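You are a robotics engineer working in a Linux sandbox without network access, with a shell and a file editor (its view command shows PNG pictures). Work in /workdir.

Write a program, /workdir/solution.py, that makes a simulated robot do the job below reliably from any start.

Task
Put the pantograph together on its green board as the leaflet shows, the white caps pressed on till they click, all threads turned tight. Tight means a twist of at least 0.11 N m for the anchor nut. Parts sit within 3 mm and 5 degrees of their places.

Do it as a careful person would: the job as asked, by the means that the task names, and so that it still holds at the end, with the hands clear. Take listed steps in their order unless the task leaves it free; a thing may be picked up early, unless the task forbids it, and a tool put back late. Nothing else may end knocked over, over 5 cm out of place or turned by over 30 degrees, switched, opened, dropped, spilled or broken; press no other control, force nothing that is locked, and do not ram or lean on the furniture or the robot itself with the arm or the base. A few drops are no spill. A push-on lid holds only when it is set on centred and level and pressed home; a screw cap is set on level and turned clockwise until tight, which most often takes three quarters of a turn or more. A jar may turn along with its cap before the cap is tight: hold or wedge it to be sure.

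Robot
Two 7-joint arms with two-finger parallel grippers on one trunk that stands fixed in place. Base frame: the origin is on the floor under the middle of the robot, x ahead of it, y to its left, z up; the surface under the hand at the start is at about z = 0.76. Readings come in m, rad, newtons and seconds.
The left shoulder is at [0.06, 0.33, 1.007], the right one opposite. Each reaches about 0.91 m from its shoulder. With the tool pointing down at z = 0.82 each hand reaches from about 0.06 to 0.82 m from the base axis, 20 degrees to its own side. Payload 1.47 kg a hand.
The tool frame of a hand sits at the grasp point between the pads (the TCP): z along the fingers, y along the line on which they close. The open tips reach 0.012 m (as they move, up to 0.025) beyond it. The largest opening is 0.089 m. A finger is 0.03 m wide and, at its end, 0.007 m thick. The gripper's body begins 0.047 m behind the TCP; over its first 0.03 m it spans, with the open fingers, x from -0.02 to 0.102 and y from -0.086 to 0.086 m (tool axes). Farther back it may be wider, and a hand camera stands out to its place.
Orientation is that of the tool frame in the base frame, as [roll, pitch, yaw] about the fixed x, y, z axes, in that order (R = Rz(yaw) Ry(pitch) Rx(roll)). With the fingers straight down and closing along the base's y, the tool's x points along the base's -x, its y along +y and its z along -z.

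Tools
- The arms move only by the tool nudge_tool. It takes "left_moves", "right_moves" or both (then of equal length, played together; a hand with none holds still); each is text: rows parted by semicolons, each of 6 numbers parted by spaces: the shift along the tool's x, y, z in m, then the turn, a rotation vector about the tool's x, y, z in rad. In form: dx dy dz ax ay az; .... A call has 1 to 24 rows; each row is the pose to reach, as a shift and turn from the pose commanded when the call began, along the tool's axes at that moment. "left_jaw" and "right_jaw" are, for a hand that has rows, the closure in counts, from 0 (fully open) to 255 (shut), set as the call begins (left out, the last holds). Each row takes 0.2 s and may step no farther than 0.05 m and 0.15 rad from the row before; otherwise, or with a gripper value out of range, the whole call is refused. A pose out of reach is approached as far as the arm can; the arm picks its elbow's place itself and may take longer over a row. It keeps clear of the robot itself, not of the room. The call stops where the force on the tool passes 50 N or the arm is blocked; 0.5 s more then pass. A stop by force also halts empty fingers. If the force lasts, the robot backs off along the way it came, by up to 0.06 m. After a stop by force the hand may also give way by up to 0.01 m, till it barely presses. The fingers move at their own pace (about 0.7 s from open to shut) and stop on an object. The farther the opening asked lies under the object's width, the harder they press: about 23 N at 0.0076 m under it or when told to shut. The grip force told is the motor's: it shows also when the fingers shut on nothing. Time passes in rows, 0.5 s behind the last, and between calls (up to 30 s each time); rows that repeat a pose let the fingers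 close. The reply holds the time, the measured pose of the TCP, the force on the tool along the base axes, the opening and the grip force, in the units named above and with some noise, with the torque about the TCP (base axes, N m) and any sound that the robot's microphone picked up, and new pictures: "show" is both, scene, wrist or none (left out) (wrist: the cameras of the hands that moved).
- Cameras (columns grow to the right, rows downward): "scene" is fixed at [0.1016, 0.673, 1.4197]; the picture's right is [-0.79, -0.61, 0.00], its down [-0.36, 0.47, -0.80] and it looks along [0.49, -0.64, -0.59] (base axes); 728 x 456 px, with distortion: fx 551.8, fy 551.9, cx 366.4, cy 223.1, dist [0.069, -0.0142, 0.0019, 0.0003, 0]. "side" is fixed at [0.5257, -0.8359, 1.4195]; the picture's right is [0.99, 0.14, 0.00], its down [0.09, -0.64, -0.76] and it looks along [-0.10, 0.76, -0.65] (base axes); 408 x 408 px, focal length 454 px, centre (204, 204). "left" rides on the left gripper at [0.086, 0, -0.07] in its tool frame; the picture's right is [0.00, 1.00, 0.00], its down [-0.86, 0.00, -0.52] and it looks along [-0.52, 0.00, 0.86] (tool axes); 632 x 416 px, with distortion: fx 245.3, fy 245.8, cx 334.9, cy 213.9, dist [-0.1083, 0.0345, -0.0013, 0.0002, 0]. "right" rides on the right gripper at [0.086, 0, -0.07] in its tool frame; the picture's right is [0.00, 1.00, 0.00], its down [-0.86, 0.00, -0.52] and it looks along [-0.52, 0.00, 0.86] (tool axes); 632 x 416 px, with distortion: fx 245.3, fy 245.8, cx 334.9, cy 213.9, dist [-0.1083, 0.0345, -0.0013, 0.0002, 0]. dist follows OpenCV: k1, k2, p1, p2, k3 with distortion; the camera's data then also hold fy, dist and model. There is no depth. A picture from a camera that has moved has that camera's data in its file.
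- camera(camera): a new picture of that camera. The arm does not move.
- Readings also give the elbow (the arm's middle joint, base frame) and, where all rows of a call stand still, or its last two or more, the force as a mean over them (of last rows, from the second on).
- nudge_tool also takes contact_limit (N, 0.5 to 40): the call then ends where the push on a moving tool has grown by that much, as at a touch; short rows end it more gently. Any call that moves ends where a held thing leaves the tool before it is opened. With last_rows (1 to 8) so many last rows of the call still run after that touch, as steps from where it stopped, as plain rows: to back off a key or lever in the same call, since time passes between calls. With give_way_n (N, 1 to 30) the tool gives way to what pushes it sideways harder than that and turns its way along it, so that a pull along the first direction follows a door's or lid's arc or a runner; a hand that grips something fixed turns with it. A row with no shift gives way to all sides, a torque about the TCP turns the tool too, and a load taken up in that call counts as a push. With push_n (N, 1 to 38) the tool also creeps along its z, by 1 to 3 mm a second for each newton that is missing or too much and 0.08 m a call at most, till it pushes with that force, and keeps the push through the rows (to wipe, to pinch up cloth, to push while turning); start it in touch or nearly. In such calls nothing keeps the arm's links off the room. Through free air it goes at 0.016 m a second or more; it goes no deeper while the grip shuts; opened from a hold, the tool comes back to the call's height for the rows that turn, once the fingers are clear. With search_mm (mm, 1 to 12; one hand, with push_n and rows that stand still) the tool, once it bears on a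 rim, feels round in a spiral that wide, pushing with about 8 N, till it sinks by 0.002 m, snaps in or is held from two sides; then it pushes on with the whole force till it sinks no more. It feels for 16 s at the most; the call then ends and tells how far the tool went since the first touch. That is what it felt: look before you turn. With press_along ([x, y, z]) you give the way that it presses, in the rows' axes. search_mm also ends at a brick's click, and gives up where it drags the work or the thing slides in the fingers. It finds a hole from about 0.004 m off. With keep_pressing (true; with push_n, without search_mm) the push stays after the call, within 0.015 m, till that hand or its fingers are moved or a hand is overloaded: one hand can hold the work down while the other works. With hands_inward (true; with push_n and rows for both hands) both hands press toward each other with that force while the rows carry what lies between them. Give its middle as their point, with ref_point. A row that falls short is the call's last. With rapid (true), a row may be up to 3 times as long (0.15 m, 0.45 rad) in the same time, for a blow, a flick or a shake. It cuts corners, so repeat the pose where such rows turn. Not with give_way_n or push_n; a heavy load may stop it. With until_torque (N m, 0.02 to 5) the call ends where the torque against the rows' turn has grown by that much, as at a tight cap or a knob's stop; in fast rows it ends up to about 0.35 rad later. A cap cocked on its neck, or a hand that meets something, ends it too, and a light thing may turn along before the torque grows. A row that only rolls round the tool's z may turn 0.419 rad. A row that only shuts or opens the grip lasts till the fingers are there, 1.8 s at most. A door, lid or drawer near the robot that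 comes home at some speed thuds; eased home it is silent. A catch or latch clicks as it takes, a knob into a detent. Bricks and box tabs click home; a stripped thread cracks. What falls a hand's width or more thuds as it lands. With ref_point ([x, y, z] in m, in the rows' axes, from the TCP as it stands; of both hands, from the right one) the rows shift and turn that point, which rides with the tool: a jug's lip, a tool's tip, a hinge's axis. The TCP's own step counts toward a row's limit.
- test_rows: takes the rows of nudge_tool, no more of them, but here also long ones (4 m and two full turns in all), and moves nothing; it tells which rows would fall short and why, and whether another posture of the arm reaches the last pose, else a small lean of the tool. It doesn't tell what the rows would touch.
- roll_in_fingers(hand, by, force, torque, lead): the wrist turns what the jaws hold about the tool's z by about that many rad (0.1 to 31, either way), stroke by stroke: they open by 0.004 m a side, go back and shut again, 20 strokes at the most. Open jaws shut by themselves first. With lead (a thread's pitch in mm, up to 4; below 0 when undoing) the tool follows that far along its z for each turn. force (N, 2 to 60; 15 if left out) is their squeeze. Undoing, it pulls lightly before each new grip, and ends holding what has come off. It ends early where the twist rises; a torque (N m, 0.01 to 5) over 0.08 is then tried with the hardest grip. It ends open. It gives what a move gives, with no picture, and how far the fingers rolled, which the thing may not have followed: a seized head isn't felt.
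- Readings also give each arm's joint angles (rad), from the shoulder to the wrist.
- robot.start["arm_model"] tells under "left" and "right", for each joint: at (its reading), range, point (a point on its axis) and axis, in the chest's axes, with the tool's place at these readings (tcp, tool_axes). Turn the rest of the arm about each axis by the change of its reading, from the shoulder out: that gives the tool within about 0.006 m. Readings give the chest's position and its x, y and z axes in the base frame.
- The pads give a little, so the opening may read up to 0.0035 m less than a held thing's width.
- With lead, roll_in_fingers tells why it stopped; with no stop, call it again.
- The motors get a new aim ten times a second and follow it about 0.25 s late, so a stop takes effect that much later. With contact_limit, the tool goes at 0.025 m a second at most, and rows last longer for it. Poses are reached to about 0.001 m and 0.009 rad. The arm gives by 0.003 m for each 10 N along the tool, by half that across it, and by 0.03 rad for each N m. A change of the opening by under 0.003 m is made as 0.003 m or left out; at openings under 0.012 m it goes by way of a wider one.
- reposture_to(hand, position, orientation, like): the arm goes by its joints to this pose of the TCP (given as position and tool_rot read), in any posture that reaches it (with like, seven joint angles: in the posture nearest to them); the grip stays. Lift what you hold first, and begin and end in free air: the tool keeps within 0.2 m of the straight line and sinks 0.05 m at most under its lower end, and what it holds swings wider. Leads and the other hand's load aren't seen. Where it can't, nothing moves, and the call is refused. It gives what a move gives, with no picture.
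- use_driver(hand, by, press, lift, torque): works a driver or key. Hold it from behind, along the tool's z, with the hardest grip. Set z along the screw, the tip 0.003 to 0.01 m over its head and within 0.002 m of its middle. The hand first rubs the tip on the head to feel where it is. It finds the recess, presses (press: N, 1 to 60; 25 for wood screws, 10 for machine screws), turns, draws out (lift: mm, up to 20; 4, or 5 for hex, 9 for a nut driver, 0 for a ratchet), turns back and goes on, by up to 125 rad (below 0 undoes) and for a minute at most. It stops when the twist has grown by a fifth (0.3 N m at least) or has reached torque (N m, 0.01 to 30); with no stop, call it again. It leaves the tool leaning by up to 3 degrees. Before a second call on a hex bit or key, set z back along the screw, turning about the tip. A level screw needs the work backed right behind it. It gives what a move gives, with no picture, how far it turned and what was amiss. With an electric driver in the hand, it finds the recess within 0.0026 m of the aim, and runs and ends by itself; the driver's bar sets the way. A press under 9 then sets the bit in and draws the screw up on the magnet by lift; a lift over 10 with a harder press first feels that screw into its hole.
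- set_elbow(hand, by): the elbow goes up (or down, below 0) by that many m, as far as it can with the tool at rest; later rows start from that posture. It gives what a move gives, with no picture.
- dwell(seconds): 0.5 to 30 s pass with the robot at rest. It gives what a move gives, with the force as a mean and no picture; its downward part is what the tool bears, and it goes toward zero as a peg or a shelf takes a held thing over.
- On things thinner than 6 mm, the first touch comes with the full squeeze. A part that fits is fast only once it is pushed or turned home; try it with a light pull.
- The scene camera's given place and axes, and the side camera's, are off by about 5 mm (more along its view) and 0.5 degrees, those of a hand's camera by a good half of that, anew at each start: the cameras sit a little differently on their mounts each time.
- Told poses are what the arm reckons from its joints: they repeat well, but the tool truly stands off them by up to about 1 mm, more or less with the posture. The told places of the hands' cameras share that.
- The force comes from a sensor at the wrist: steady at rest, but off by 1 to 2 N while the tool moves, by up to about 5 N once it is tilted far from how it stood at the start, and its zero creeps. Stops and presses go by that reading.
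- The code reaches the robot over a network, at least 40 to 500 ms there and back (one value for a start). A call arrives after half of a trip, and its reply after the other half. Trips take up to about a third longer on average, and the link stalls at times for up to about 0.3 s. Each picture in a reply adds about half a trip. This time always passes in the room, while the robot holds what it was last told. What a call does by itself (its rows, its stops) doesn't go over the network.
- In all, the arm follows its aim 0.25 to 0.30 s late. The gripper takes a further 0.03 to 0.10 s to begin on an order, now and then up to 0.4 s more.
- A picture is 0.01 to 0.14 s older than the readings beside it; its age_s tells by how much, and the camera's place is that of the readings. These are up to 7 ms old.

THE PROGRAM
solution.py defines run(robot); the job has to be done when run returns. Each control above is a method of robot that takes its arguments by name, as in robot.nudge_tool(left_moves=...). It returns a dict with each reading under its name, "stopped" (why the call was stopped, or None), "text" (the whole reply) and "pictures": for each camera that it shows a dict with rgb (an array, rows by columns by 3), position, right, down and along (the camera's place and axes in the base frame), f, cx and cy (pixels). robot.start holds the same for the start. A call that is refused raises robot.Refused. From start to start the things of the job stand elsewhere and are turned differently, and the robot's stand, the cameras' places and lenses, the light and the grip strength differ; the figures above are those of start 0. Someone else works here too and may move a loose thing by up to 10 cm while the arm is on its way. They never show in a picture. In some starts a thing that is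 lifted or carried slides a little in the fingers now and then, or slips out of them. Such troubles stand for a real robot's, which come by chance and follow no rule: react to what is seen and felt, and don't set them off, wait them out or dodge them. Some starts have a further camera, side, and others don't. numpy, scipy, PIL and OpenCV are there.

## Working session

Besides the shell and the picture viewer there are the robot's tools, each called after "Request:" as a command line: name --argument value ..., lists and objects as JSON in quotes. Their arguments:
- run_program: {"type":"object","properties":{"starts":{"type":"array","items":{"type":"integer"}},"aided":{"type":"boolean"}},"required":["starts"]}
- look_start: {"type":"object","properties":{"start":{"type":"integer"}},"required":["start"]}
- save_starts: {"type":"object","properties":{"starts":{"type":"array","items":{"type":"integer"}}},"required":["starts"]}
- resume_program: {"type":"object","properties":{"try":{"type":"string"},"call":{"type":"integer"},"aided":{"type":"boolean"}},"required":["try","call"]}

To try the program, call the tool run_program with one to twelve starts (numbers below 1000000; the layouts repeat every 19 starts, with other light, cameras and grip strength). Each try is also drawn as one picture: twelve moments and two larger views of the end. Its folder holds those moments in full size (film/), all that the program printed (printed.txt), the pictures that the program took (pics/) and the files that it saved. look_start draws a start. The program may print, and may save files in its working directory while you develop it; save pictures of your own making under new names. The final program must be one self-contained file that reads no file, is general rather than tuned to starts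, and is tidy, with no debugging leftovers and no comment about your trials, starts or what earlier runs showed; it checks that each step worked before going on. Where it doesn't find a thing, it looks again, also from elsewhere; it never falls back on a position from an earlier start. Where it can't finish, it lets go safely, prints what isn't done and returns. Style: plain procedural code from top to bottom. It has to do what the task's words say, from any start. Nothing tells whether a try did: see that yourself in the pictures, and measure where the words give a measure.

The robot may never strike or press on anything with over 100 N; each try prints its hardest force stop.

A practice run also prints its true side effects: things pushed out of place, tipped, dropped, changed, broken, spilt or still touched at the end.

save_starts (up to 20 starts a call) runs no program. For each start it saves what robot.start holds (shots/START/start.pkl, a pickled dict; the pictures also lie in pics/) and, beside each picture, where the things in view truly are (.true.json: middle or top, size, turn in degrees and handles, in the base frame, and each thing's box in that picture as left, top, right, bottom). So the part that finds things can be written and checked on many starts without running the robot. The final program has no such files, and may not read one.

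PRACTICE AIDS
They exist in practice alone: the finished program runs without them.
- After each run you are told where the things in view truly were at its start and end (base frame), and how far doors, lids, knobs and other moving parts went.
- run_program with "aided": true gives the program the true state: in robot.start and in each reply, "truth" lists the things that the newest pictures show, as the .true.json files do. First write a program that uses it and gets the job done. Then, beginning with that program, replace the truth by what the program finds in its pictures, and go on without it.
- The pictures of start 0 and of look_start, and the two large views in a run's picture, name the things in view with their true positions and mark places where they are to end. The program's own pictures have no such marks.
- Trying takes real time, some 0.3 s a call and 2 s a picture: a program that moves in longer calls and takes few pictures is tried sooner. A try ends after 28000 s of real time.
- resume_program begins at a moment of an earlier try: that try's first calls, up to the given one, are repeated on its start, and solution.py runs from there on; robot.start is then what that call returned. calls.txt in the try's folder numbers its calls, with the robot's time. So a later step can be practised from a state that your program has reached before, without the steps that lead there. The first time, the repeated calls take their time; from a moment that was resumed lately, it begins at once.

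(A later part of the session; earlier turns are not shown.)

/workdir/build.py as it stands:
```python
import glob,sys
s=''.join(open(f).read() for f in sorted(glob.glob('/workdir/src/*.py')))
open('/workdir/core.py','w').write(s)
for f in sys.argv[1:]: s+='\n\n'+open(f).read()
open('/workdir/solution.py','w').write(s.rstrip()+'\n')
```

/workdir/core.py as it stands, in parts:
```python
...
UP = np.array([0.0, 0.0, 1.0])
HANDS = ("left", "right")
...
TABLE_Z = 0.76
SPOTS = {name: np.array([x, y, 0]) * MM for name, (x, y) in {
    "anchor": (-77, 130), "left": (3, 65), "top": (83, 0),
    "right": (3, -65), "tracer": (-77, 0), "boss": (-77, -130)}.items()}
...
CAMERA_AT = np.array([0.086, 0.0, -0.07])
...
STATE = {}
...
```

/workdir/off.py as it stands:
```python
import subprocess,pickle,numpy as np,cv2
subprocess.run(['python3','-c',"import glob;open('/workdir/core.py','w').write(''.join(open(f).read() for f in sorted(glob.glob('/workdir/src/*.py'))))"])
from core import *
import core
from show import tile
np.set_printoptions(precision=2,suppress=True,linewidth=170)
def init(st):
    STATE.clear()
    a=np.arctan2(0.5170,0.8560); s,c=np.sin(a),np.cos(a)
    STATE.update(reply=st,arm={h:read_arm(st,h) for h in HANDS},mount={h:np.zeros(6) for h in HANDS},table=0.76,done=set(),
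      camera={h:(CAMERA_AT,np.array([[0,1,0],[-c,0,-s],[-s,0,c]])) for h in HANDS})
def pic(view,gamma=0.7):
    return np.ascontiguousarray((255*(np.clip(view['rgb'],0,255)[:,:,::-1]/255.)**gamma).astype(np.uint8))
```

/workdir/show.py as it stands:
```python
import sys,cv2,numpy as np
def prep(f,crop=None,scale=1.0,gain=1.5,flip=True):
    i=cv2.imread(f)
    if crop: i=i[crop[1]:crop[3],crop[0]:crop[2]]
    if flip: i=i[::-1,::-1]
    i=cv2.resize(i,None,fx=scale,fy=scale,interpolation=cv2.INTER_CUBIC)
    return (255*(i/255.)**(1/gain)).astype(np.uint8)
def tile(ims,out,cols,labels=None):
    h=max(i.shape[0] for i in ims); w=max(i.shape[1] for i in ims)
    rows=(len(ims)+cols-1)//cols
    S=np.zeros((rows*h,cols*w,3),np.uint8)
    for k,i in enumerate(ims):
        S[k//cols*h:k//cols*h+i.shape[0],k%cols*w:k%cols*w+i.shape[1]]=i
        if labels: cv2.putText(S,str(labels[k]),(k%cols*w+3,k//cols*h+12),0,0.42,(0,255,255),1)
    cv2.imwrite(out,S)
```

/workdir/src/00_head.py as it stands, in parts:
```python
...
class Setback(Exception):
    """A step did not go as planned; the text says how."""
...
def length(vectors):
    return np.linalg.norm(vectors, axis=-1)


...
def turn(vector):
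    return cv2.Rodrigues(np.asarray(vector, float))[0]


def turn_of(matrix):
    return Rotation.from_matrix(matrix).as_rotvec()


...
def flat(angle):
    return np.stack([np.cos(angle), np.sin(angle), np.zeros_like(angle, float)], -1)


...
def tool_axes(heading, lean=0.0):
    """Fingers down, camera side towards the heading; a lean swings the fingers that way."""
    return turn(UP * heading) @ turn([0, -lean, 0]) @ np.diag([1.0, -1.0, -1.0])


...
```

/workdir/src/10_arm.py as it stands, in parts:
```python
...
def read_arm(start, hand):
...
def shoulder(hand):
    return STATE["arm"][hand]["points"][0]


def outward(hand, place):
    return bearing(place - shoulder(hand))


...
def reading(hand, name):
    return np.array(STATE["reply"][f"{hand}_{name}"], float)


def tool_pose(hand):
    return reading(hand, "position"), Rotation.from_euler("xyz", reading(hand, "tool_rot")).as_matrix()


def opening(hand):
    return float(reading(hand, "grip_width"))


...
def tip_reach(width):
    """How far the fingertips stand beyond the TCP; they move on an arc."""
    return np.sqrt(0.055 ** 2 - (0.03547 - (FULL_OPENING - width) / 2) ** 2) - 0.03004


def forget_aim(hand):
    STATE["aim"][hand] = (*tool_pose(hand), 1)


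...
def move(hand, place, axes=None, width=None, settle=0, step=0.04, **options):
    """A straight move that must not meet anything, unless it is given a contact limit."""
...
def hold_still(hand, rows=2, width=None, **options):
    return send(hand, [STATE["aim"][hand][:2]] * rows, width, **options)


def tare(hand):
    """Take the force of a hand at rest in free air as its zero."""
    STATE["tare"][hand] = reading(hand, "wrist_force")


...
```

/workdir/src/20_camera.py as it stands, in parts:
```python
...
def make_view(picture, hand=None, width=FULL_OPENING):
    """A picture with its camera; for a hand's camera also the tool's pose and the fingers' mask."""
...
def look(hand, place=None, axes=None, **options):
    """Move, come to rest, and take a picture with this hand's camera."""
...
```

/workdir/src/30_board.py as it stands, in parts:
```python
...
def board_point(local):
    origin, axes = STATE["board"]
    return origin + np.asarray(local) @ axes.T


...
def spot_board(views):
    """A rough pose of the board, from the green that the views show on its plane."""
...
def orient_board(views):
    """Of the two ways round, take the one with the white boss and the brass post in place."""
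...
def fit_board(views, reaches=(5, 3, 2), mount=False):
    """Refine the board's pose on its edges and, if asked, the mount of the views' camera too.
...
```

```bash
cd /workdir && cat > t.py <<'E'
from off import *
for s in range(38):
    st=pickle.load(open(f'shots/{s}/start.pkl','rb')); init(st)
    o=[]
    for h in HANDS:
        p,R=tool_pose(h); pc=st['pictures'][h]
        o+=[*((np.array(pc['position'])-p)@R*1000), *(np.array(pc['along'])@R*1000), pc['f'],*p*1000]
    print(s,np.round(o).astype(int),list(st['pictures']), np.round(st['chest position'],3))
print(st.keys()); print(st['text'])
E
python3 t.py
```

```text
0 [  86    0  -70 -517    1  856  245  453   92 1038   86    1  -70 -517    1  856  245  424 -352 1012] ['scene', 'right', 'left', 'side'] [0.   0.   1.01]
1 [  86    0  -70 -516   -1  856  245  391   26 1070   86    0  -70 -518    0  855  245  461 -445 1008] ['scene', 'right', 'left', 'side'] [-0.    0.    1.01]
2 [  86    0  -70 -517    0  856  245  459   64 1023   86    0  -70 -517   -2  856  245  352 -300 1104] ['scene', 'right', 'left', 'side'] [-0.   -0.    1.01]
3 [  86   -1  -70 -518    0  855  245  390   31 1097   86    0  -70 -519    0  855  245  446 -460 1005] ['scene', 'right', 'left', 'side'] [-0.    0.    1.01]
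4 [  87    0  -70 -516    0  856  245  377  104 1064   86    0  -70 -517   -1  856  245  455 -320 1038] ['scene', 'right', 'left', 'side'] [-0.   -0.    1.01]
5 [  86    0  -70 -517    0  856  245  384   80 1098   86    1  -70 -518   -1  855  245  425 -324 1067] ['scene', 'right', 'left', 'side'] [-0.    0.    1.01]
6 [  86    1  -70 -517   -1  856  245  378   99 1099   87    0  -70 -518   -1  855  245  370 -278 1105] ['scene', 'right', 'left', 'side'] [-0.   -0.    1.01]
7 [  85    0  -70 -518    2  855  245  462   23 1050   87    1  -70 -519    1  855  245  470 -401 1073] ['scene', 'right', 'left', 'side'] [0.   0.   1.01]
8 [  87   -1  -70 -517   -1  856  245  458   62 1020   86    0  -70 -517   -1  856  245  406 -347 1034] ['scene', 'right', 'left', 'side'] [-0.   -0.    1.01]
9 [  87    0  -70 -517    0  856  245  437  153 1016   86    0  -70 -517    0  856  245  408 -219 1027] ['scene', 'right', 'left', 'side'] [ 0.   -0.    1.01]
10 [  86    0  -70 -518    0  855  245  386   62 1075   86    0  -70 -519   -1  855  245  378 -266 1082] ['scene', 'right', 'left', 'side'] [-0.    0.    1.01]
11 [  86    0  -70 -519    2  855  245  387   56 1065   86    0  -70 -517    2  856  245  470 -467 1041] ['scene', 'right', 'left', 'side'] [ 0.   -0.    1.01]
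12 [  86   -1  -70 -518   -1  856  245  459   59 1048   86    0  -70 -517   -1  856  245  545 -325 1007] ['scene', 'right', 'left', 'side'] [0.   0.   1.01]
13 [  87    0  -70 -518    1  856  245  365  141 1083   86    0  -71 -518    1  855  245  398 -237 1107] ['scene', 'right', 'left', 'side'] [0.   0.   1.01]
14 [  87    0  -70 -518    1  855  245  489  215 1001   86   -1  -71 -517    1  856  245  366 -140 1107] ['scene', 'right', 'left', 'side'] [-0.    0.    1.01]
15 [  86    0  -70 -517    1  856  245  450  109 1008   86    0  -70 -517    1  856  245  412 -210 1022] ['scene', 'right', 'left', 'side'] [-0.    0.    1.01]
16 [  87   -1  -70 -519   -1  855  245  430  170 1005   86    0  -70 -519    0  855  245  412 -211 1078] ['scene', 'right', 'left', 'side'] [-0.   -0.    1.01]
17 [  86    1  -70 -518    1  855  245  458   70 1020   87    0  -70 -518    1  855  245  509 -354 1020] ['scene', 'right', 'left', 'side'] [-0.    0.    1.01]
18 [  86    0  -70 -517    0  856  245  499   28 1053   86    0  -70 -517    1  856  245  398 -353 1044] ['scene', 'right', 'left', 'side'] [ 0.   -0.    1.01]
19 [  86   -1  -70 -517    0  856  245  388   54 1089   86    0  -71 -516    0  857  245  389 -251 1107] ['scene', 'right', 'left', 'side'] [-0.    0.    1.01]
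20 [  86    0  -70 -517   -1  856  245  462   28 1090   86    0  -70 -518   -2  855  245  416 -488 1041] ['scene', 'right', 'left', 'side'] [0.   0.   1.01]
21 [  87    0  -70 -517    1  856  245  499   17 1070   86    0  -71 -516   -1  856  245  466 -447 1023] ['scene', 'right', 'left', 'side'] [-0.   -0.    1.01]
22 [  86   -1  -70 -517    0  856  245  463   -1 1087   86    0  -71 -518    0  855  245  480 -369 1068] ['scene', 'right', 'left', 'side'] [0.   0.   1.01]
23 [  86    0  -70 -518   -1  855  245  368  133 1086   87    0  -70 -517    0  856  245  317 -637 1040] ['scene', 'right', 'left', 'side'] [0.   0.   1.01]
24 [  86    0  -70 -517   -1  856  245  455   82 1038   86    0  -70 -519   -1  855  245  430 -258 1045] ['scene', 'right', 'left', 'side'] [-0.    0.    1.01]
25 [  86    1  -70 -516   -2  856  245  388   54 1058   87    0  -70 -516   -1  857  245  385 -256 1107] ['scene', 'right', 'left', 'side'] [-0.   -0.    1.01]
26 [  87    0  -70 -516   -1  857  245  463   -2 1008   87    0  -70 -516   -1  857  245  414 -393 1087] ['scene', 'right', 'left', 'side'] [0.   0.   1.01]
27 [  86    0  -70 -519    0  855  245  462   30 1033   86    0  -70 -520    0  855  245  418 -358 1049] ['scene', 'right', 'left', 'side'] [-0.   -0.    1.01]
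28 [  86    1  -70 -518    1  856  245  448  116 1018   87    0  -70 -518    2  855  245  385 -256 1093] ['scene', 'right', 'left', 'side'] [ 0.   -0.    1.01]
29 [  86    0  -70 -518   -1  856  245  385   71 1079   86    1  -71 -517   -1  856  245  444 -276 1036] ['scene', 'right', 'left', 'side'] [0.   0.   1.01]
30 [  86    0  -70 -518    1  855  245  462   29 1073   86    0  -70 -517    1  856  245  422 -404 1107] ['scene', 'right', 'left', 'side'] [0.   0.   1.01]
31 [  86    1  -70 -517   -1  856  245  385   70 1080   87    0  -70 -517    1  856  245  377 -267 1077] ['scene', 'right', 'left', 'side'] [ 0.   -0.    1.01]
32 [  86    1  -70 -515    1  857  245  428  177 1050   87    0  -70 -515    0  857  245  425 -185 1034] ['scene', 'right', 'left', 'side'] [-0.   -0.    1.01]
33 [  86    0  -70 -517   -1  856  245  426  180 1019   86    0  -70 -517   -1  856  245  353 -603 1100] ['scene', 'right', 'left', 'side'] [0.   0.   1.01]
34 [  86    1  -70 -518    0  855  245  448  114 1043   87    1  -70 -519    0  855  245  428 -177 1075] ['scene', 'right', 'left', 'side'] [0.   0.   1.01]
35 [  87    1  -70 -517    0  856  245  377  108 1087   87    0  -71 -517    0  856  245  402 -229 1053] ['scene', 'right', 'left', 'side'] [-0.    0.    1.01]
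36 [  86    0  -70 -517   -1  856  245  451  104 1029   86    0  -70 -518   -1  855  245  448 -318 1020] ['scene', 'right', 'left', 'side'] [-0.    0.    1.01]
37 [  86    1  -70 -517    1  856  245  390   30 1081   87    0  -70 -517    0  856  245  378 -266 1102] ['scene', 'right', 'left', 'side'] [ 0.   -0.    1.01]
dict_keys(['stopped', 'text', 'time_s', 'left_position', 'left_tool_rot', 'left_wrist_force', 'left_ft_torque', 'left_grip_width', 'left_gripper_force', 'left_joint angles', 'left_elbow', 'right_position', 'right_tool_rot', 'right_wrist_force', 'right_ft_torque', 'right_grip_width', 'right_gripper_force', 'right_joint angles', 'right_elbow', 'chest position', 'chest axes', 'pictures', 'arm_model'])
time_s: 0.0
left_position: [0.3902, 0.0305, 1.0812]
left_tool_rot: [3.141, 0.0, -3.142]
left_wrist_force: [0.0, 0.0, 0.0]
left_ft_torque: [0.0, 0.0, 0.0]
left_grip_width: 0.0889
left_gripper_force: 0.0
left_joint angles: [0.571, -0.113, 0.155, 1.838, 0.019, 1.417, -2.421]
left_elbow: [0.0711, 0.313, 1.3041]
right_position: [0.3782, -0.2661, 1.1021]
right_tool_rot: [3.141, 0.0, -3.14]
right_wrist_force: [0.0, 0.0, 0.0]
right_ft_torque: [0.0, 0.0, 0.0]
right_grip_width: 0.0889
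right_gripper_force: 0.1
right_joint angles: [1.295, -0.768, -0.691, 2.1, -0.461, 1.67, -2.433]
right_elbow: [0.045, -0.507, 1.2461]
chest position: [0.0, -0.0, 1.0067]
chest axes: [[1.0, -0.0002, 0.0], [0.0002, 1.0, 0.0], [0.0, 0.0, 1.0]]
```

```bash
cd /workdir && cat > t.py <<'E'
from off import *
import json
for s in range(19):
    st=pickle.load(open(f'shots/{s}/start.pkl','rb')); init(st)
    T={}
    for c in ('scene','side','left','right'):
        for t in json.load(open(f'shots/{s}/pics/000_{c}.true.json'))['things']: T[(t['name'],tuple(t['centre']))]=t
    T=list(T.values())
    b=[t for t in T if t['name']=='setting board'][0]
    o=np.array(b['centre']); R=turn(UP*np.radians(b['yaw']+90))
    print(s,'board',o[:2],b['yaw']+90,end=' | ')
    for h in HANDS:
        print(h[0],[int(1000*length((o+R@SPOTS[k]-shoulder(h))[:2])) for k in SPOTS],end=' ')
    sm=[t for t in T if 'arm' not in t['name'] and 'board' not in t['name']]
    print('parts',len(sm),'R max',int(1000*max(length((t['centre']-shoulder('right'))[:2]) for t in sm)),'arms L',[int(1000*length((t['centre']-shoulder('left'))[:2])) for t in T if 'arm' in t['name']])
E
python3 t.py
```

```text
0 board [ 0.59 -0.03] -1.0 | l [505, 605, 707, 676, 573, 659] r [629, 648, 682, 581, 545, 482] parts 11 R max 636 arms L [519, 517, 520, 527]
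1 board [ 0.58 -0.08] 0.0 | l [522, 625, 727, 704, 601, 695] r [587, 613, 655, 557, 511, 461] parts 11 R max 645 arms L [509, 516, 528, 543]
2 board [ 0.49 -0.03] 2.0 | l [421, 524, 627, 609, 507, 609] r [557, 570, 601, 500, 467, 400] parts 11 R max 585 arms L [471, 469, 473, 482]
3 board [ 0.58 -0.08] 0.0 | l [524, 626, 729, 706, 603, 698] r [583, 610, 652, 554, 508, 459] parts 11 R max 627 arms L [510, 520, 533, 551]
4 board [0.65 0.03] 1.0 | l [543, 641, 741, 702, 599, 676] r [707, 730, 766, 665, 627, 566] parts 11 R max 751 arms L [594, 591, 592, 597]
5 board [ 0.68 -0.02] -1.0 | l [583, 682, 782, 744, 641, 719] r [698, 724, 764, 664, 622, 566] parts 11 R max 775 arms L [605, 609, 618, 630]
6 board [0.53 0.02] -4.0 | l [441, 539, 639, 601, 499, 580] r [634, 637, 655, 553, 534, 450] parts 11 R max 616 arms L [457, 450, 450, 456]
7 board [ 0.57 -0.07] -2.0 | l [517, 618, 721, 694, 591, 682] r [591, 613, 650, 551, 510, 453] parts 11 R max 662 arms L [516, 523, 535, 550]
8 board [ 0.53 -0.08] 1.0 | l [482, 585, 688, 672, 570, 672] r [541, 565, 605, 507, 462, 411] parts 11 R max 613 arms L [461, 468, 480, 496]
9 board [0.48 0.07] 2.0 | l [364, 464, 566, 536, 433, 526] r [624, 625, 642, 539, 522, 436] parts 11 R max 558 arms L [421, 415, 414, 421]
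10 board [0.47 0.07] -3.0 | l [359, 456, 556, 520, 417, 503] r [629, 620, 628, 525, 520, 422] parts 11 R max 541 arms L [414, 406, 404, 408]
11 board [ 0.52 -0.02] 2.0 | l [438, 540, 643, 623, 520, 619] r [575, 591, 623, 523, 488, 423] parts 11 R max 587 arms L [456, 456, 462, 473]
12 board [0.44 0.03] 0.0 | l [350, 452, 554, 531, 429, 528] r [576, 573, 588, 485, 471, 382] parts 11 R max 583 arms L [398, 397, 401, 412]
13 board [0.66 0.07] 4.0 | l [532, 629, 729, 689, 586, 662] r [735, 759, 795, 695, 656, 595] parts 11 R max 767 arms L [626, 616, 610, 610]
14 board [0.68 0.12] 0.0 | l [548, 639, 733, 681, 582, 640] r [794, 808, 834, 732, 705, 630] parts 11 R max 766 arms L [635, 625, 619, 617]
15 board [0.51 0.08] 3.0 | l [391, 491, 592, 560, 457, 545] r [648, 654, 675, 573, 551, 470] parts 11 R max 639 arms L [469, 457, 450, 448]
16 board [0.61 0.07] 3.0 | l [486, 584, 683, 645, 543, 622] r [700, 718, 749, 648, 615, 547] parts 11 R max 711 arms L [568, 563, 563, 567]
17 board [ 0.52 -0.02] 2.0 | l [437, 540, 643, 623, 520, 619] r [572, 588, 621, 520, 485, 421] parts 11 R max 618 arms L [458, 455, 457, 465]
18 board [ 0.65 -0.03] 175.0 | l [822, 719, 617, 661, 760, 717] r [672, 624, 589, 692, 725, 795] parts 11 R max 684 arms L [572, 571, 575, 583]
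```

```bash
cd /workdir && cat > src/40_setup.py <<'E'
# ---------------------------------------------------------------- setting out

def begin(robot):
    start = robot.start
    tilt = np.arctan2(0.517, 0.856)
    camera_axes = np.array([[0, 1, 0], [-np.cos(tilt), 0, -np.sin(tilt)], [-np.sin(tilt), 0, np.cos(tilt)]])
    STATE.clear()
    STATE.update(robot=robot, reply=start, table=TABLE_Z, done=set(), aim={}, tare={}, arm={}, camera={}, mount={})
    STATE["room cameras"] = [name for name in start["pictures"] if name not in HANDS]
    for hand in HANDS:
        STATE["arm"][hand] = read_arm(start, hand)
        STATE["camera"][hand] = CAMERA_AT, camera_axes
        STATE["mount"][hand] = np.zeros(6)
        forget_aim(hand)
        tare(hand)


def park(hand):
    place = np.array([0.32, 0.45 if hand == "left" else -0.45, 1.0])
    now = STATE["aim"][hand][0]
    if now[2] < 0.93:
        move(hand, [now[0], now[1], 0.95])
    move(hand, place, tool_axes(outward(hand, place)))


def camera_pose(hand, target, distance, axes):
    """Where the TCP has to be for the camera to look at a target from that far."""
    camera_at, camera_axes = STATE["camera"][hand]
    return target - axes @ (camera_at + camera_axes[2] * distance)


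def calibrate(hand):
    """Measure how the camera sits on the hand, from views of the board all round."""
    origin = STATE["board"][0]
    heading = outward(hand, origin)
    near = origin - flat(heading) * max(0.04, length((origin - shoulder(hand))[:2]) - 0.6)
    views = []
    for roll, lean, ahead, aside, height in ((-2.2, 0.0, 0, 0.03, 0.15), (-1.5, 0.25, 0, -0.04, 0.11),
                                             (-0.7, 0.1, -0.03, 0.04, 0.13), (0.0, 0.45, -0.02, 0, 0.09),
                                             (0.0, 0.15, -0.02, 0, 0.2), (0.7, 0.3, -0.03, -0.04, 0.11),
                                             (1.5, 0.0, 0, 0.04, 0.1), (2.2, 0.2, 0, -0.03, 0.14)):
        place = near + ahead * flat(heading) + aside * flat(heading + np.pi / 2) + UP * height
        views.append(look(hand, place, tool_axes(heading, lean) @ turn(UP * roll)))
    if not spot_board(views):
        raise Setback("the board is not in sight")
    orient_board(views)
    return fit_board(views, (12, 9, 6, 4, 3, 2, 2), mount=True), views
E
cat > dev.py <<'E'
import pickle
LOG=[]
np.set_printoptions(precision=2,suppress=True,linewidth=170)
def keep(tag,x): LOG.append((tag,x))
def slim(v): return {k:(x.astype(np.uint8) if k=='rgb' else x) for k,x in v.items()}
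def dump(): pickle.dump((LOG,{k:v for k,v in STATE.items() if k not in('robot','reply')}),open('log.pkl','wb'))
def say(tag,hand):
    r=STATE['reply']; p,R=tool_pose(hand)
    print(tag,'t',r['time_s'],'p',np.round(p*1000,1),'F',reading(hand,'wrist_force')-STATE['tare'][hand],'T',reading(hand,'ft_torque'),'w',round(opening(hand)*1000,1),'g',reading(hand,'gripper_force'),'stop',r['stopped'],[l for l in r['text'].split('\n') if ':' not in l[:28] or not any(l.startswith(k) for k in ('time_s','left_','right_','chest'))])
def truth(name,near=None):
    T=STATE['robot'].camera(camera='scene')['truth']
    T+=STATE['robot'].camera(camera='side')['truth']
    c=[t for t in T if t['name']==name]
    if near is not None: c.sort(key=lambda t:length(np.array(t['centre'])-near))
    return c
E
cat > x.py <<'E'
def run(robot):
    begin(robot)
    views=[make_view(robot.start['pictures'][n],n if n in HANDS else None) for n in robot.start['pictures']]
    print(spot_board(views)); orient_board(views)
    print(type(robot.start['truth']), str(robot.start['truth'])[:300])
    park('right'); park('left')
    for h in HANDS:
        r,v=calibrate(h); print(h,r,STATE['mount'][h]*1000,STATE['board'][0]*1000,turn_of(STATE['board'][1])*1000)
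        keep('cal '+h,[slim(x) for x in v])
        o=STATE['board'][0]
        for w in (0.0,0.012,0.03,0.06,0.0888):
            move(h,o+[0,0.02,0.04],tool_axes(outward(h,o)),width=w,settle=5); tare(h)
            z=o[2]+tip_reach(w)
            move(h,[o[0],o[1]+0.02,z-0.004],step=0.001,contact_limit=3); say('touch',h)
            print('   w',w,'tip z',1000*(tool_pose(h)[0][2]-tip_reach(opening(h))))
            hold_still(h,3); say('  after',h)
        park(h)
    dump()
E
python3 build.py dev.py x.py
```

```text
(no output)
```

Request:
run_program --starts '[6]' --aided true

```text
start 6: the program ran to its end; ended at 187 s after 61 calls; force stops 0; side effects: none; picture: runs/009_start6/film.png
truly, at the start (base frame, m): setting board middle [0.534, 0.022, 0.778], turned -94.0 degrees; pivot foot middle [0.566, -0.225, 0.782], turned -91.0 degrees; pivot foot middle [0.445, -0.207, 0.782], turned 34.0 degrees; pivot foot middle [0.622, -0.366, 0.782], turned -74.0 degrees; tracer foot middle [0.466, -0.323, 0.782], turned -130.0 degrees; long arm middle [0.511, 0.405, 0.776], turned 0.0 degrees; long arm middle [0.51, 0.355, 0.776], turned 0.0 degrees; short arm middle [0.51, 0.305, 0.776], turned 0.0 degrees; short arm middle [0.51, 0.255, 0.776], turned 0.0 degrees; lead holder middle [0.584, -0.342, 0.773], turned -24.0 degrees; ring weight middle [0.396, -0.315, 0.771], turned 80.0 degrees; pivot cap middle [0.526, -0.252, 0.772], turned 113.0 degrees; pivot cap middle [0.392, -0.237, 0.772], turned 55.0 degrees; pivot cap middle [0.671, -0.253, 0.766], turned 169.0 degrees; pivot cap middle [0.565, -0.175, 0.772], turned 28.0 degrees; anchor nut middle [0.494, -0.207, 0.772], turned -172.0 degrees
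truly, at the end (base frame, m): setting board middle [0.534, 0.022, 0.778], turned -94.0 degrees; pivot foot middle [0.566, -0.225, 0.782], turned -91.0 degrees; pivot foot middle [0.445, -0.207, 0.782], turned 34.0 degrees; pivot foot middle [0.622, -0.366, 0.782], turned -74.0 degrees; tracer foot middle [0.466, -0.323, 0.782], turned -130.0 degrees; long arm middle [0.511, 0.405, 0.776], turned 0.0 degrees; long arm middle [0.51, 0.355, 0.776], turned 0.0 degrees; short arm middle [0.51, 0.305, 0.776], turned 0.0 degrees; short arm middle [0.51, 0.255, 0.776], turned 0.0 degrees; lead holder middle [0.584, -0.342, 0.773], turned -24.0 degrees; ring weight middle [0.396, -0.315, 0.771], turned 80.0 degrees; pivot cap middle [0.526, -0.252, 0.772], turned 113.0 degrees; pivot cap middle [0.392, -0.237, 0.772], turned 55.0 degrees; pivot cap middle [0.671, -0.253, 0.766], turned 169.0 degrees; pivot cap middle [0.565, -0.175, 0.772], turned 28.0 degrees; anchor nut middle [0.494, -0.207, 0.772], turned -172.0 degrees
he tool's z of: [3.491, -3.491]", "stopped in row 19 (right hand): the force on the tool changed by as much as was asked; the commanded pose now lies on the row's line, as far along as the tool got"]
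   w 0.012 tip z 772.5154553956066
  after t 149.2 p [534.4  42.2 797.4] F [-0.5 -0.1  0.3] T [-0.02  0.    0.  ] w 12.1 g 0.1 stop None ["right joints allow a turn about the tool's z of: [3.491, -3.491]"]
touch t 156.2 p [534.7  42.4 797.2] F [ 0.2 -0.3  0.8] T [-0.03  0.06 -0.01] w 30.1 g 0.1 stop stopped in row 19 (right hand): the force on the tool changed by as much as was asked; the commanded pose now lies on the row's line, as far along as the tool got ["right joints allow a turn about the tool's z of: [3.491, -3.491]", "stopped in row 19 (right hand): the force on the tool changed by as much as was asked; the commanded pose now lies on the row's line, as far along as the tool got"]
   w 0.03 tip z 772.5815550898125
  after t 157.8 p [534.6  42.3 797.2] F [ 0.3 -0.3  0.3] T [-0.01  0.06 -0.01] w 30.1 g 0.0 stop None ["right joints allow a turn about the tool's z of: [3.491, -3.491]"]
touch t 166.7 p [533.7  42.3 793.4] F [ 0.1 -0.5  0.4] T [ 0.01  0.04 -0.02] w 59.9 g 0.1 stop stopped in row 4 (right hand): the force on the tool changed by as much as was asked; the commanded pose now lies on the row's line, as far along as the tool got ["right joints allow a turn about the tool's z of: [3.491, -3.491]", "stopped in row 4 (right hand): the force on the tool changed by as much as was asked; the commanded pose now lies on the row's line, as far along as the tool got"]
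   w 0.06 tip z 772.6152068376073
  after t 168.3 p [533.7  42.3 793.4] F [ 0.  -0.5  0. ] T [ 0.    0.05 -0.01] w 59.9 g 0.0 stop None ["right joints allow a turn about the tool's z of: [3.491, -3.491]"]
touch t 178.8 p [535.   42.3 784.6] F [-0.4 -0.4  0.4] T [-0.01  0.01 -0.01] w 88.7 g 0.2 stop stopped in row 11 (right hand): the force on the tool changed by as much as was asked; the commanded pose now lies on the row's line, as far along as the tool got ["right joints allow a turn about the tool's z of: [3.491, -3.491]", "stopped in row 11 (right hand): the force on the tool changed by as much as was asked; the commanded pose now lies on the row's line, as far along as the tool got"]
   w 0.0888 tip z 772.5635980625719
  after t 180.4 p [535.1  42.4 784.6] F [-0.2 -0.4  0.1] T [ 0.    0.02 -0.01] w 88.7 g 0.0 stop None ["right joints allow a turn about the tool's z of: [3.491, -3.491]"]
```

```bash
cd /workdir && grep -v "^  after" runs/009_start6/printed.txt | cut -c1-170; sed -i "s/if ':' not in l\[:28\] or not any(l.startswith(k) for k in ('time_s','left_','right_','chest'))/if not any(l.startswith(k) for k in ('time_s','left_','right_','chest','left joints','right joints','stopped'))/; s/'stop',r\['stopped'\]/'stop',(r['stopped'] or '')[:90]/" dev.py
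```

```text
True
<class 'list'> [{'name': 'setting board', 'centre': [0.534, 0.022, 0.778], 'size': [0.32, 0.22, 0.037], 'yaw': -94.0, 'tilt': 0, 'foot_top_z': [0.76, 0.797]}, {'name': 'p
left (np.float64(0.8390332877336981), np.float64(5.3019831324352085e-05)) [-0.84  0.83  0.78  3.19 -0.3   0.36] [534.09  21.11 772.  ] [ -1.41  -1.95 -71.98]
touch t 51.8 p [533.6  40.9 796.5] F [-0.1  0.1  0.8] T [-0.01  0.01 -0.01] w 0.0 g 19.2 stop stopped in row 18 (left hand): the force on the tool changed by as much as w
   w 0.0 tip z 772.2697954674943
touch t 60.3 p [534.4  41.1 797.3] F [-0.1  0.3  0.8] T [0.01 0.05 0.  ] w 12.1 g 0.1 stop stopped in row 19 (left hand): the force on the tool changed by as much as was 
   w 0.012 tip z 772.4154553956066
touch t 68.9 p [534.2  41.2 797. ] F [-0.2  0.2  0.7] T [-0.04  0.03  0.  ] w 30.1 g 0.0 stop stopped in row 19 (left hand): the force on the tool changed by as much as w
   w 0.03 tip z 772.3815550898125
touch t 79.3 p [533.9  40.9 793.1] F [-0.1  0.3  0.8] T [0.   0.08 0.01] w 59.9 g 0.2 stop stopped in row 3 (left hand): the force on the tool changed by as much as was a
   w 0.06 tip z 772.3152068376073
touch t 91.3 p [534.3  41.5 784.4] F [-0.1  0.7  0.6] T [ 0.    0.06 -0.02] w 88.7 g 0.3 stop stopped in row 11 (left hand): the force on the tool changed by as much as w
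   w 0.0888 tip z 772.3635980625719
right (np.float64(0.852132701421801), np.float64(5.711428272021124e-05)) [-0.87  0.96 -1.43  1.63 -0.69  0.68] [534.31  22.26 772.  ] [ -1.09  -3.   -69.4 ]
touch t 139.1 p [534.4  42.8 796.5] F [-0.1 -0.2  0.2] T [-0.05  0.03  0.  ] w 0.0 g 19.3 stop stopped in row 19 (right hand): the force on the tool changed by as much as
   w 0.0 tip z 772.2697954674943
touch t 147.6 p [534.3  42.1 797.4] F [-0.5 -0.2  0.6] T [-0.02  0.    0.  ] w 12.1 g 0.1 stop stopped in row 19 (right hand): the force on the tool changed by as much as
   w 0.012 tip z 772.5154553956066
touch t 156.2 p [534.7  42.4 797.2] F [ 0.2 -0.3  0.8] T [-0.03  0.06 -0.01] w 30.1 g 0.1 stop stopped in row 19 (right hand): the force on the tool changed by as much as
   w 0.03 tip z 772.5815550898125
touch t 166.7 p [533.7  42.3 793.4] F [ 0.1 -0.5  0.4] T [ 0.01  0.04 -0.02] w 59.9 g 0.1 stop stopped in row 4 (right hand): the force on the tool changed by as much as 
   w 0.06 tip z 772.6152068376073
touch t 178.8 p [535.   42.3 784.6] F [-0.4 -0.4  0.4] T [-0.01  0.01 -0.01] w 88.7 g 0.2 stop stopped in row 11 (right hand): the force on the tool changed by as much as
   w 0.0888 tip z 772.5635980625719
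```

```bash
cd /workdir && cat >> dev.py <<'E'
def start_views(robot):
    return [make_view(robot.start['pictures'][n],n if n in HANDS else None) for n in robot.start['pictures']]
def save_state(name):
    pickle.dump({k:v for k,v in STATE.items() if k not in('robot','reply')},open('/workdir/state_%s.pkl'%name,'wb'))
def snap(h,tag,*a,**k):
    v=look(h,*a,**k); keep(tag,slim(v)); return v
def tpick(h,c,bottom,size,heading,tip_above,lean=0,squeeze=None,margin=0.012):
    R=tool_axes(heading,lean)
    g=np.array([c[0],c[1],bottom+tip_above])-R[:,2]*tip_reach(size)
    now=STATE['aim'][h][0]
    move(h,[now[0],now[1],max(now[2],0.87)])
    move(h,[g[0],g[1],0.87],R,width=size+margin)
    snap(h,'above',g+UP*0.03); tare(h)
    move(h,g,settle=2,step=0.01,contact_limit=8); say('at grip',h)
    snap(h,'open')
    hold_still(h,4,width=0 if squeeze is None else size-squeeze); say('gripped',h)
    snap(h,'gripped')
    snap(h,'lifted',g+UP*0.07); say('lifted',h)
    return g
E
cat > x.py <<'E'
def run(robot):
    begin(robot)
    views=start_views(robot)
    spot_board(views); orient_board(views)
    park('right'); park('left')
    boards={}
    for h in HANDS:
        r,v=calibrate(h); print(h,r,STATE['mount'][h]*1000,STATE['board'][0]*1000,turn_of(STATE['board'][1])*1000)
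        boards[h]=STATE['board']
        if h=='left': park(h)
    h='right'
    for name,c,hd,off in (('top',(0.566,-0.225),-np.pi/2,(0,0)),('left',(0.445,-0.207),0.5,(0.001,0)),('right',(0.622,-0.366),0,(0,0.002)),('tracer',(0.466,-0.323),0.3,(0.0,0.0))):
        g=tpick(h,c,0.766,0.022,hd,0.005)
        t=board_point(SPOTS[name])+np.r_[off,0]
        up=g[2]-0.766
        snap(h,'over '+name,t+UP*(up+0.04))
        snap(h,'near '+name,t+UP*(up+0.005)); tare(h)
        move(h,t+UP*(up-0.008),step=0.002,contact_limit=4); say('touch '+name,h)
        print('depth',1000*(t[2]+up-tool_pose(h)[0][2]))
        if name in('left','right'):
            hold_still(h,3,push_n=8,search_mm=4); say('search',h)
            print('depth',1000*(t[2]+up-tool_pose(h)[0][2]))
        snap(h,'down '+name)
        hold_still(h,3,width=0.034); say('open',h)
        snap(h,'released '+name,STATE['aim'][h][0]+UP*0.04)
        print(name,t,truth('tracer foot' if name=='tracer' else 'pivot foot',t)[0])
    STATE['boards']=boards
    dump()
E
python3 build.py dev.py x.py
```

```text
(no output)
```

Request:
run_program --starts '[6]' --aided true

```text
start 6: the program ran to its end; ended at 234 s after 90 calls; force stops 0; side effects: none; picture: runs/010_start6/film.png
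truly, at the start (base frame, m): setting board middle [0.534, 0.022, 0.778], turned -94.0 degrees; pivot foot middle [0.566, -0.225, 0.782], turned -91.0 degrees; pivot foot middle [0.445, -0.207, 0.782], turned 34.0 degrees; pivot foot middle [0.622, -0.366, 0.782], turned -74.0 degrees; tracer foot middle [0.466, -0.323, 0.782], turned -130.0 degrees; long arm middle [0.511, 0.405, 0.776], turned 0.0 degrees; long arm middle [0.51, 0.355, 0.776], turned 0.0 degrees; short arm middle [0.51, 0.305, 0.776], turned 0.0 degrees; short arm middle [0.51, 0.255, 0.776], turned 0.0 degrees; lead holder middle [0.584, -0.342, 0.773], turned -24.0 degrees; ring weight middle [0.396, -0.315, 0.771], turned 80.0 degrees; pivot cap middle [0.526, -0.252, 0.772], turned 113.0 degrees; pivot cap middle [0.392, -0.237, 0.772], turned 55.0 degrees; pivot cap middle [0.671, -0.253, 0.766], turned 169.0 degrees; pivot cap middle [0.565, -0.175, 0.772], turned 28.0 degrees; anchor nut middle [0.494, -0.207, 0.772], turned -172.0 degrees
truly, at the end (base frame, m): setting board middle [0.528, 0.032, 0.778], turned -93.0 degrees; pivot foot middle [0.611, 0.026, 0.783], turned -90.0 degrees; pivot foot middle [0.535, 0.096, 0.783], turned 35.0 degrees; pivot foot middle [0.535, -0.041, 0.788], turned -75.0 degrees; tracer foot middle [0.457, 0.027, 0.788], turned -130.0 degrees; long arm middle [0.511, 0.405, 0.776], turned 0.0 degrees; long arm middle [0.51, 0.355, 0.776], turned 0.0 degrees; short arm middle [0.51, 0.305, 0.776], turned 0.0 degrees; short arm middle [0.51, 0.255, 0.776], turned 0.0 degrees; lead holder middle [0.584, -0.342, 0.773], turned -24.0 degrees; ring weight middle [0.396, -0.315, 0.771], turned 80.0 degrees; pivot cap middle [0.526, -0.252, 0.772], turned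 113.0 degrees; pivot cap middle [0.392, -0.237, 0.772], turned 55.0 degrees; pivot cap middle [0.671, -0.253, 0.766], turned 169.0 degrees; pivot cap middle [0.565, -0.175, 0.772], turned 28.0 degrees; anchor nut middle [0.494, -0.207, 0.772], turned -172.0 degrees
 -0.01] w 22.0 g 25.4 stop  []
touch left t 135.8 p [542.2  87.1 800.8] F [-0.7  0.1 -0.3] T [-0.08 -0.03 -0.01] w 22.0 g 25.0 stop stopped in row 5 (right hand): the force on the tool changed by as much as was asked; the  []
depth 1.0500939940377707
search t 144.0 p [535.3  95.9 797.6] F [-2.2  5.1  3.4] T [ 0.08  0.13 -0.04] w 22.0 g 24.8 stop  ['the right tool went since the first touch: [-0.0068, 0.0089, 0.0]']
depth 4.250093994037751
open t 147.9 p [535.4  95.9 797.6] F [-0.3 -0.1  0.1] T [-0.04  0.03  0.  ] w 34.4 g 0.1 stop  []
left [0.54 0.09 0.77] {'name': 'pivot foot', 'centre': [0.535, 0.096, 0.783], 'size': [0.022, 0.022, 0.032], 'yaw': 35.0, 'tilt': 0, 'foot_top_z': [0.767, 0.799]}
at grip t 161.3 p [ 621.4 -367.5  797.5] F [-0.5  0.2  0.1] T [-0.07 -0.01  0.  ] w 34.4 g 0.1 stop  []
gripped t 165.4 p [ 621.4 -367.5  797.5] F [-0.6  0.2  0. ] T [-0.06 -0.02 -0.01] w 22.0 g 24.6 stop  []
lifted t 169.0 p [ 621.3 -366.6  867.2] F [-0.3  0.2  0. ] T [-0.05  0.01 -0.01] w 22.0 g 25.1 stop  []
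touch right t 176.9 p [534.  -40.9 803.6] F [ 0.2 -0.5  0.3] T [-0.02  0.07 -0.01] w 22.0 g 24.9 stop stopped in row 5 (right hand): the force on the tool changed by as much as was asked; the  []
depth -1.5888667892796082
search t 194.5 p [534.2 -39.7 803.5] F [0.2 2.1 7.5] T [-0.08  0.01  0.  ] w 22.0 g 25.3 stop  ['the right tool went since the first touch: [-0.0001, 0.0006, -0.0001]']
depth -1.4888667892796192
open t 198.5 p [534.2 -40.4 803.5] F [-0.1  0.1  0.1] T [-0.08  0.04 -0.01] w 33.7 g 0.0 stop  []
right [ 0.53 -0.04  0.77] {'name': 'pivot foot', 'centre': [0.535, -0.041, 0.788], 'size': [0.022, 0.022, 0.032], 'yaw': -75.0, 'tilt': 0, 'foot_top_z': [0.772, 0.804]}
at grip t 211.0 p [ 466.6 -323.8  795.9] F [ 0.   0.  -0.3] T [-0.04  0.   -0.01] w 33.7 g 0.1 stop  []
gripped t 214.6 p [ 466.6 -323.9  796.1] F [0.1 0.2 0.1] T [-0.05  0.01 -0.01] w 21.6 g 24.6 stop  []
lifted t 218.3 p [ 467.1 -323.8  865.6] F [ 0.1  0.1 -0.4] T [-0.06  0.01  0.  ] w 21.6 g 24.9 stop  []
touch tracer t 226.3 p [457.7  26.9 802.2] F [-0.2  0.   0.7] T [-0.06  0.    0.  ] w 21.6 g 25.1 stop stopped in row 5 (right hand): the force on the tool changed by as much as was asked; the  []
depth -0.5244152236310029
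open t 229.7 p [457.7  26.9 802.2] F [-0.2  0.1  0.3] T [-0.05  0.01  0.  ] w 34.4 g 0.1 stop  []
tracer [0.46 0.03 0.77] {'name': 'tracer foot', 'centre': [0.457, 0.027, 0.788], 'size': [0.022, 0.022, 0.032], 'yaw': -130.0, 'tilt': 0, 'foot_top_z': [0.772, 0.804]}
```

```bash
cd /workdir && cut -c1-190 runs/010_start6/printed.txt | head -24; cat > vw.py <<'E'
import sys
from off import *
def load(run):
    import glob
    d=glob.glob(f'/workdir/runs/{int(run):03d}_*')[0]
    L,S=pickle.load(open(d+'/log.pkl','rb')); STATE.update(S)
    for t,v in L:
        for x in (v if isinstance(v,list) else [v]):
            if isinstance(x,dict) and 'rgb' in x: x['rgb']=x['rgb'].astype(np.float32)
    return L
def crop(v,box=(235,100,435,300),s=2):
    return cv2.resize(pic(v)[box[1]:box[3],box[0]:box[2]][::-1,::-1],None,fx=s,fy=s,interpolation=cv2.INTER_CUBIC)
if __name__=='__main__':
    L=load(sys.argv[1]); 
    if len(sys.argv)<3: print([(i,t) for i,(t,v) in enumerate(L)])
    else:
        idx=eval(sys.argv[2]); box=eval(sys.argv[3]) if len(sys.argv)>3 else (235,100,435,300); s=float(sys.argv[4]) if len(sys.argv)>4 else 2
        tile([crop(L[i][1],box,s) for i in idx],'v/a.png',int(1600/((box[2]-box[0])*s)),[f'{i} {L[i][0]}' for i in idx])
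E
python3 vw.py 10; python3 vw.py 10 "range(0,16)" "(255,60,415,220)" 2.4
```

```text
left (np.float64(0.8397260273972603), np.float64(5.261357330395753e-05)) [-0.77  0.77  0.74  2.9  -0.28 -0.52] [534.08  21.11 772.  ] [ -1.31  -1.66 -71.05]
right (np.float64(0.836251774727875), np.float64(5.794152137169716e-05)) [-1.1   1.05 -1.29  2.16  0.05  0.35] [534.29  22.34 772.  ] [ -1.35  -3.14 -68.79]
at grip t 87.0 p [ 565.7 -224.4  796.3] F [ 0.3 -0.1  0.1] T [-0.09  0.06  0.  ] w 34.0 g 0.0 stop  []
gripped t 90.8 p [ 565.8 -224.4  796.4] F [ 0.3 -0.1  0.1] T [-0.08  0.06 -0.01] w 22.0 g 24.9 stop  []
lifted t 94.5 p [ 566.  -224.5  866.1] F [-0.1 -0.4 -0.4] T [-0.03  0.01 -0.01] w 22.0 g 25.3 stop  []
touch top t 103.4 p [617.4  16.6 797.5] F [-1.1  0.5  0.7] T [-0.08 -0.04  0.  ] w 22.0 g 25.1 stop stopped in row 7 (right hand): the force on the tool changed by as much as was asked; the 
depth 4.685642428389092
open t 106.9 p [617.5  16.7 797.6] F [-0.8  0.4  0.3] T [-0.1  -0.01  0.  ] w 33.7 g 0.1 stop  []
top [0.62 0.02 0.77] {'name': 'pivot foot', 'centre': [0.617, 0.016, 0.783], 'size': [0.022, 0.022, 0.032], 'yaw': -91.0, 'tilt': 0, 'foot_top_z': [0.767, 0.799]}
at grip t 120.7 p [ 445.5 -206.9  796.2] F [0.2 0.  0. ] T [-0.05  0.04 -0.01] w 33.7 g 0.0 stop  []
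gripped t 124.3 p [ 445.4 -206.9  796.2] F [0.3 0.  0.1] T [-0.05  0.05  0.  ] w 22.0 g 24.9 stop  []
lifted t 128.1 p [ 444.8 -206.7  866.6] F [0.5 0.  0. ] T [-0.03  0.06 -0.01] w 22.0 g 25.4 stop  []
touch left t 135.8 p [542.2  87.1 800.8] F [-0.7  0.1 -0.3] T [-0.08 -0.03 -0.01] w 22.0 g 25.0 stop stopped in row 5 (right hand): the force on the tool changed by as much as was asked; the
depth 1.0500939940377707
search t 144.0 p [535.3  95.9 797.6] F [-2.2  5.1  3.4] T [ 0.08  0.13 -0.04] w 22.0 g 24.8 stop  ['the right tool went since the first touch: [-0.0068, 0.0089, 0.0]']
depth 4.250093994037751
open t 147.9 p [535.4  95.9 797.6] F [-0.3 -0.1  0.1] T [-0.04  0.03  0.  ] w 34.4 g 0.1 stop  []
left [0.54 0.09 0.77] {'name': 'pivot foot', 'centre': [0.535, 0.096, 0.783], 'size': [0.022, 0.022, 0.032], 'yaw': 35.0, 'tilt': 0, 'foot_top_z': [0.767, 0.799]}
at grip t 161.3 p [ 621.4 -367.5  797.5] F [-0.5  0.2  0.1] T [-0.07 -0.01  0.  ] w 34.4 g 0.1 stop  []
gripped t 165.4 p [ 621.4 -367.5  797.5] F [-0.6  0.2  0. ] T [-0.06 -0.02 -0.01] w 22.0 g 24.6 stop  []
lifted t 169.0 p [ 621.3 -366.6  867.2] F [-0.3  0.2  0. ] T [-0.05  0.01 -0.01] w 22.0 g 25.1 stop  []
touch right t 176.9 p [534.  -40.9 803.6] F [ 0.2 -0.5  0.3] T [-0.02  0.07 -0.01] w 22.0 g 24.9 stop stopped in row 5 (right hand): the force on the tool changed by as much as was asked; th
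depth -1.5888667892796082
search t 194.5 p [534.2 -39.7 803.5] F [0.2 2.1 7.5] T [-0.08  0.01  0.  ] w 22.0 g 25.3 stop  ['the right tool went since the first touch: [-0.0001, 0.0006, -0.0001]']
[(0, 'above'), (1, 'open'), (2, 'gripped'), (3, 'lifted'), (4, 'over top'), (5, 'near top'), (6, 'down top'), (7, 'released top'), (8, 'above'), (9, 'open'), (10, 'gripped'), (11, 'lifted'), (12, 'over left'), (13, 'near left'), (14, 'down left'), (15, 'released left'), (16, 'above'), (17, 'open'), (18, 'gripped'), (19, 'lifted'), (20, 'over right'), (21, 'near right'), (22, 'down right'), (23, 'released right'), (24, 'above'), (25, 'open'), (26, 'gripped'), (27, 'lifted'), (28, 'over tracer'), (29, 'near tracer'), (30, 'down tracer'), (31, 'released tracer')]
```

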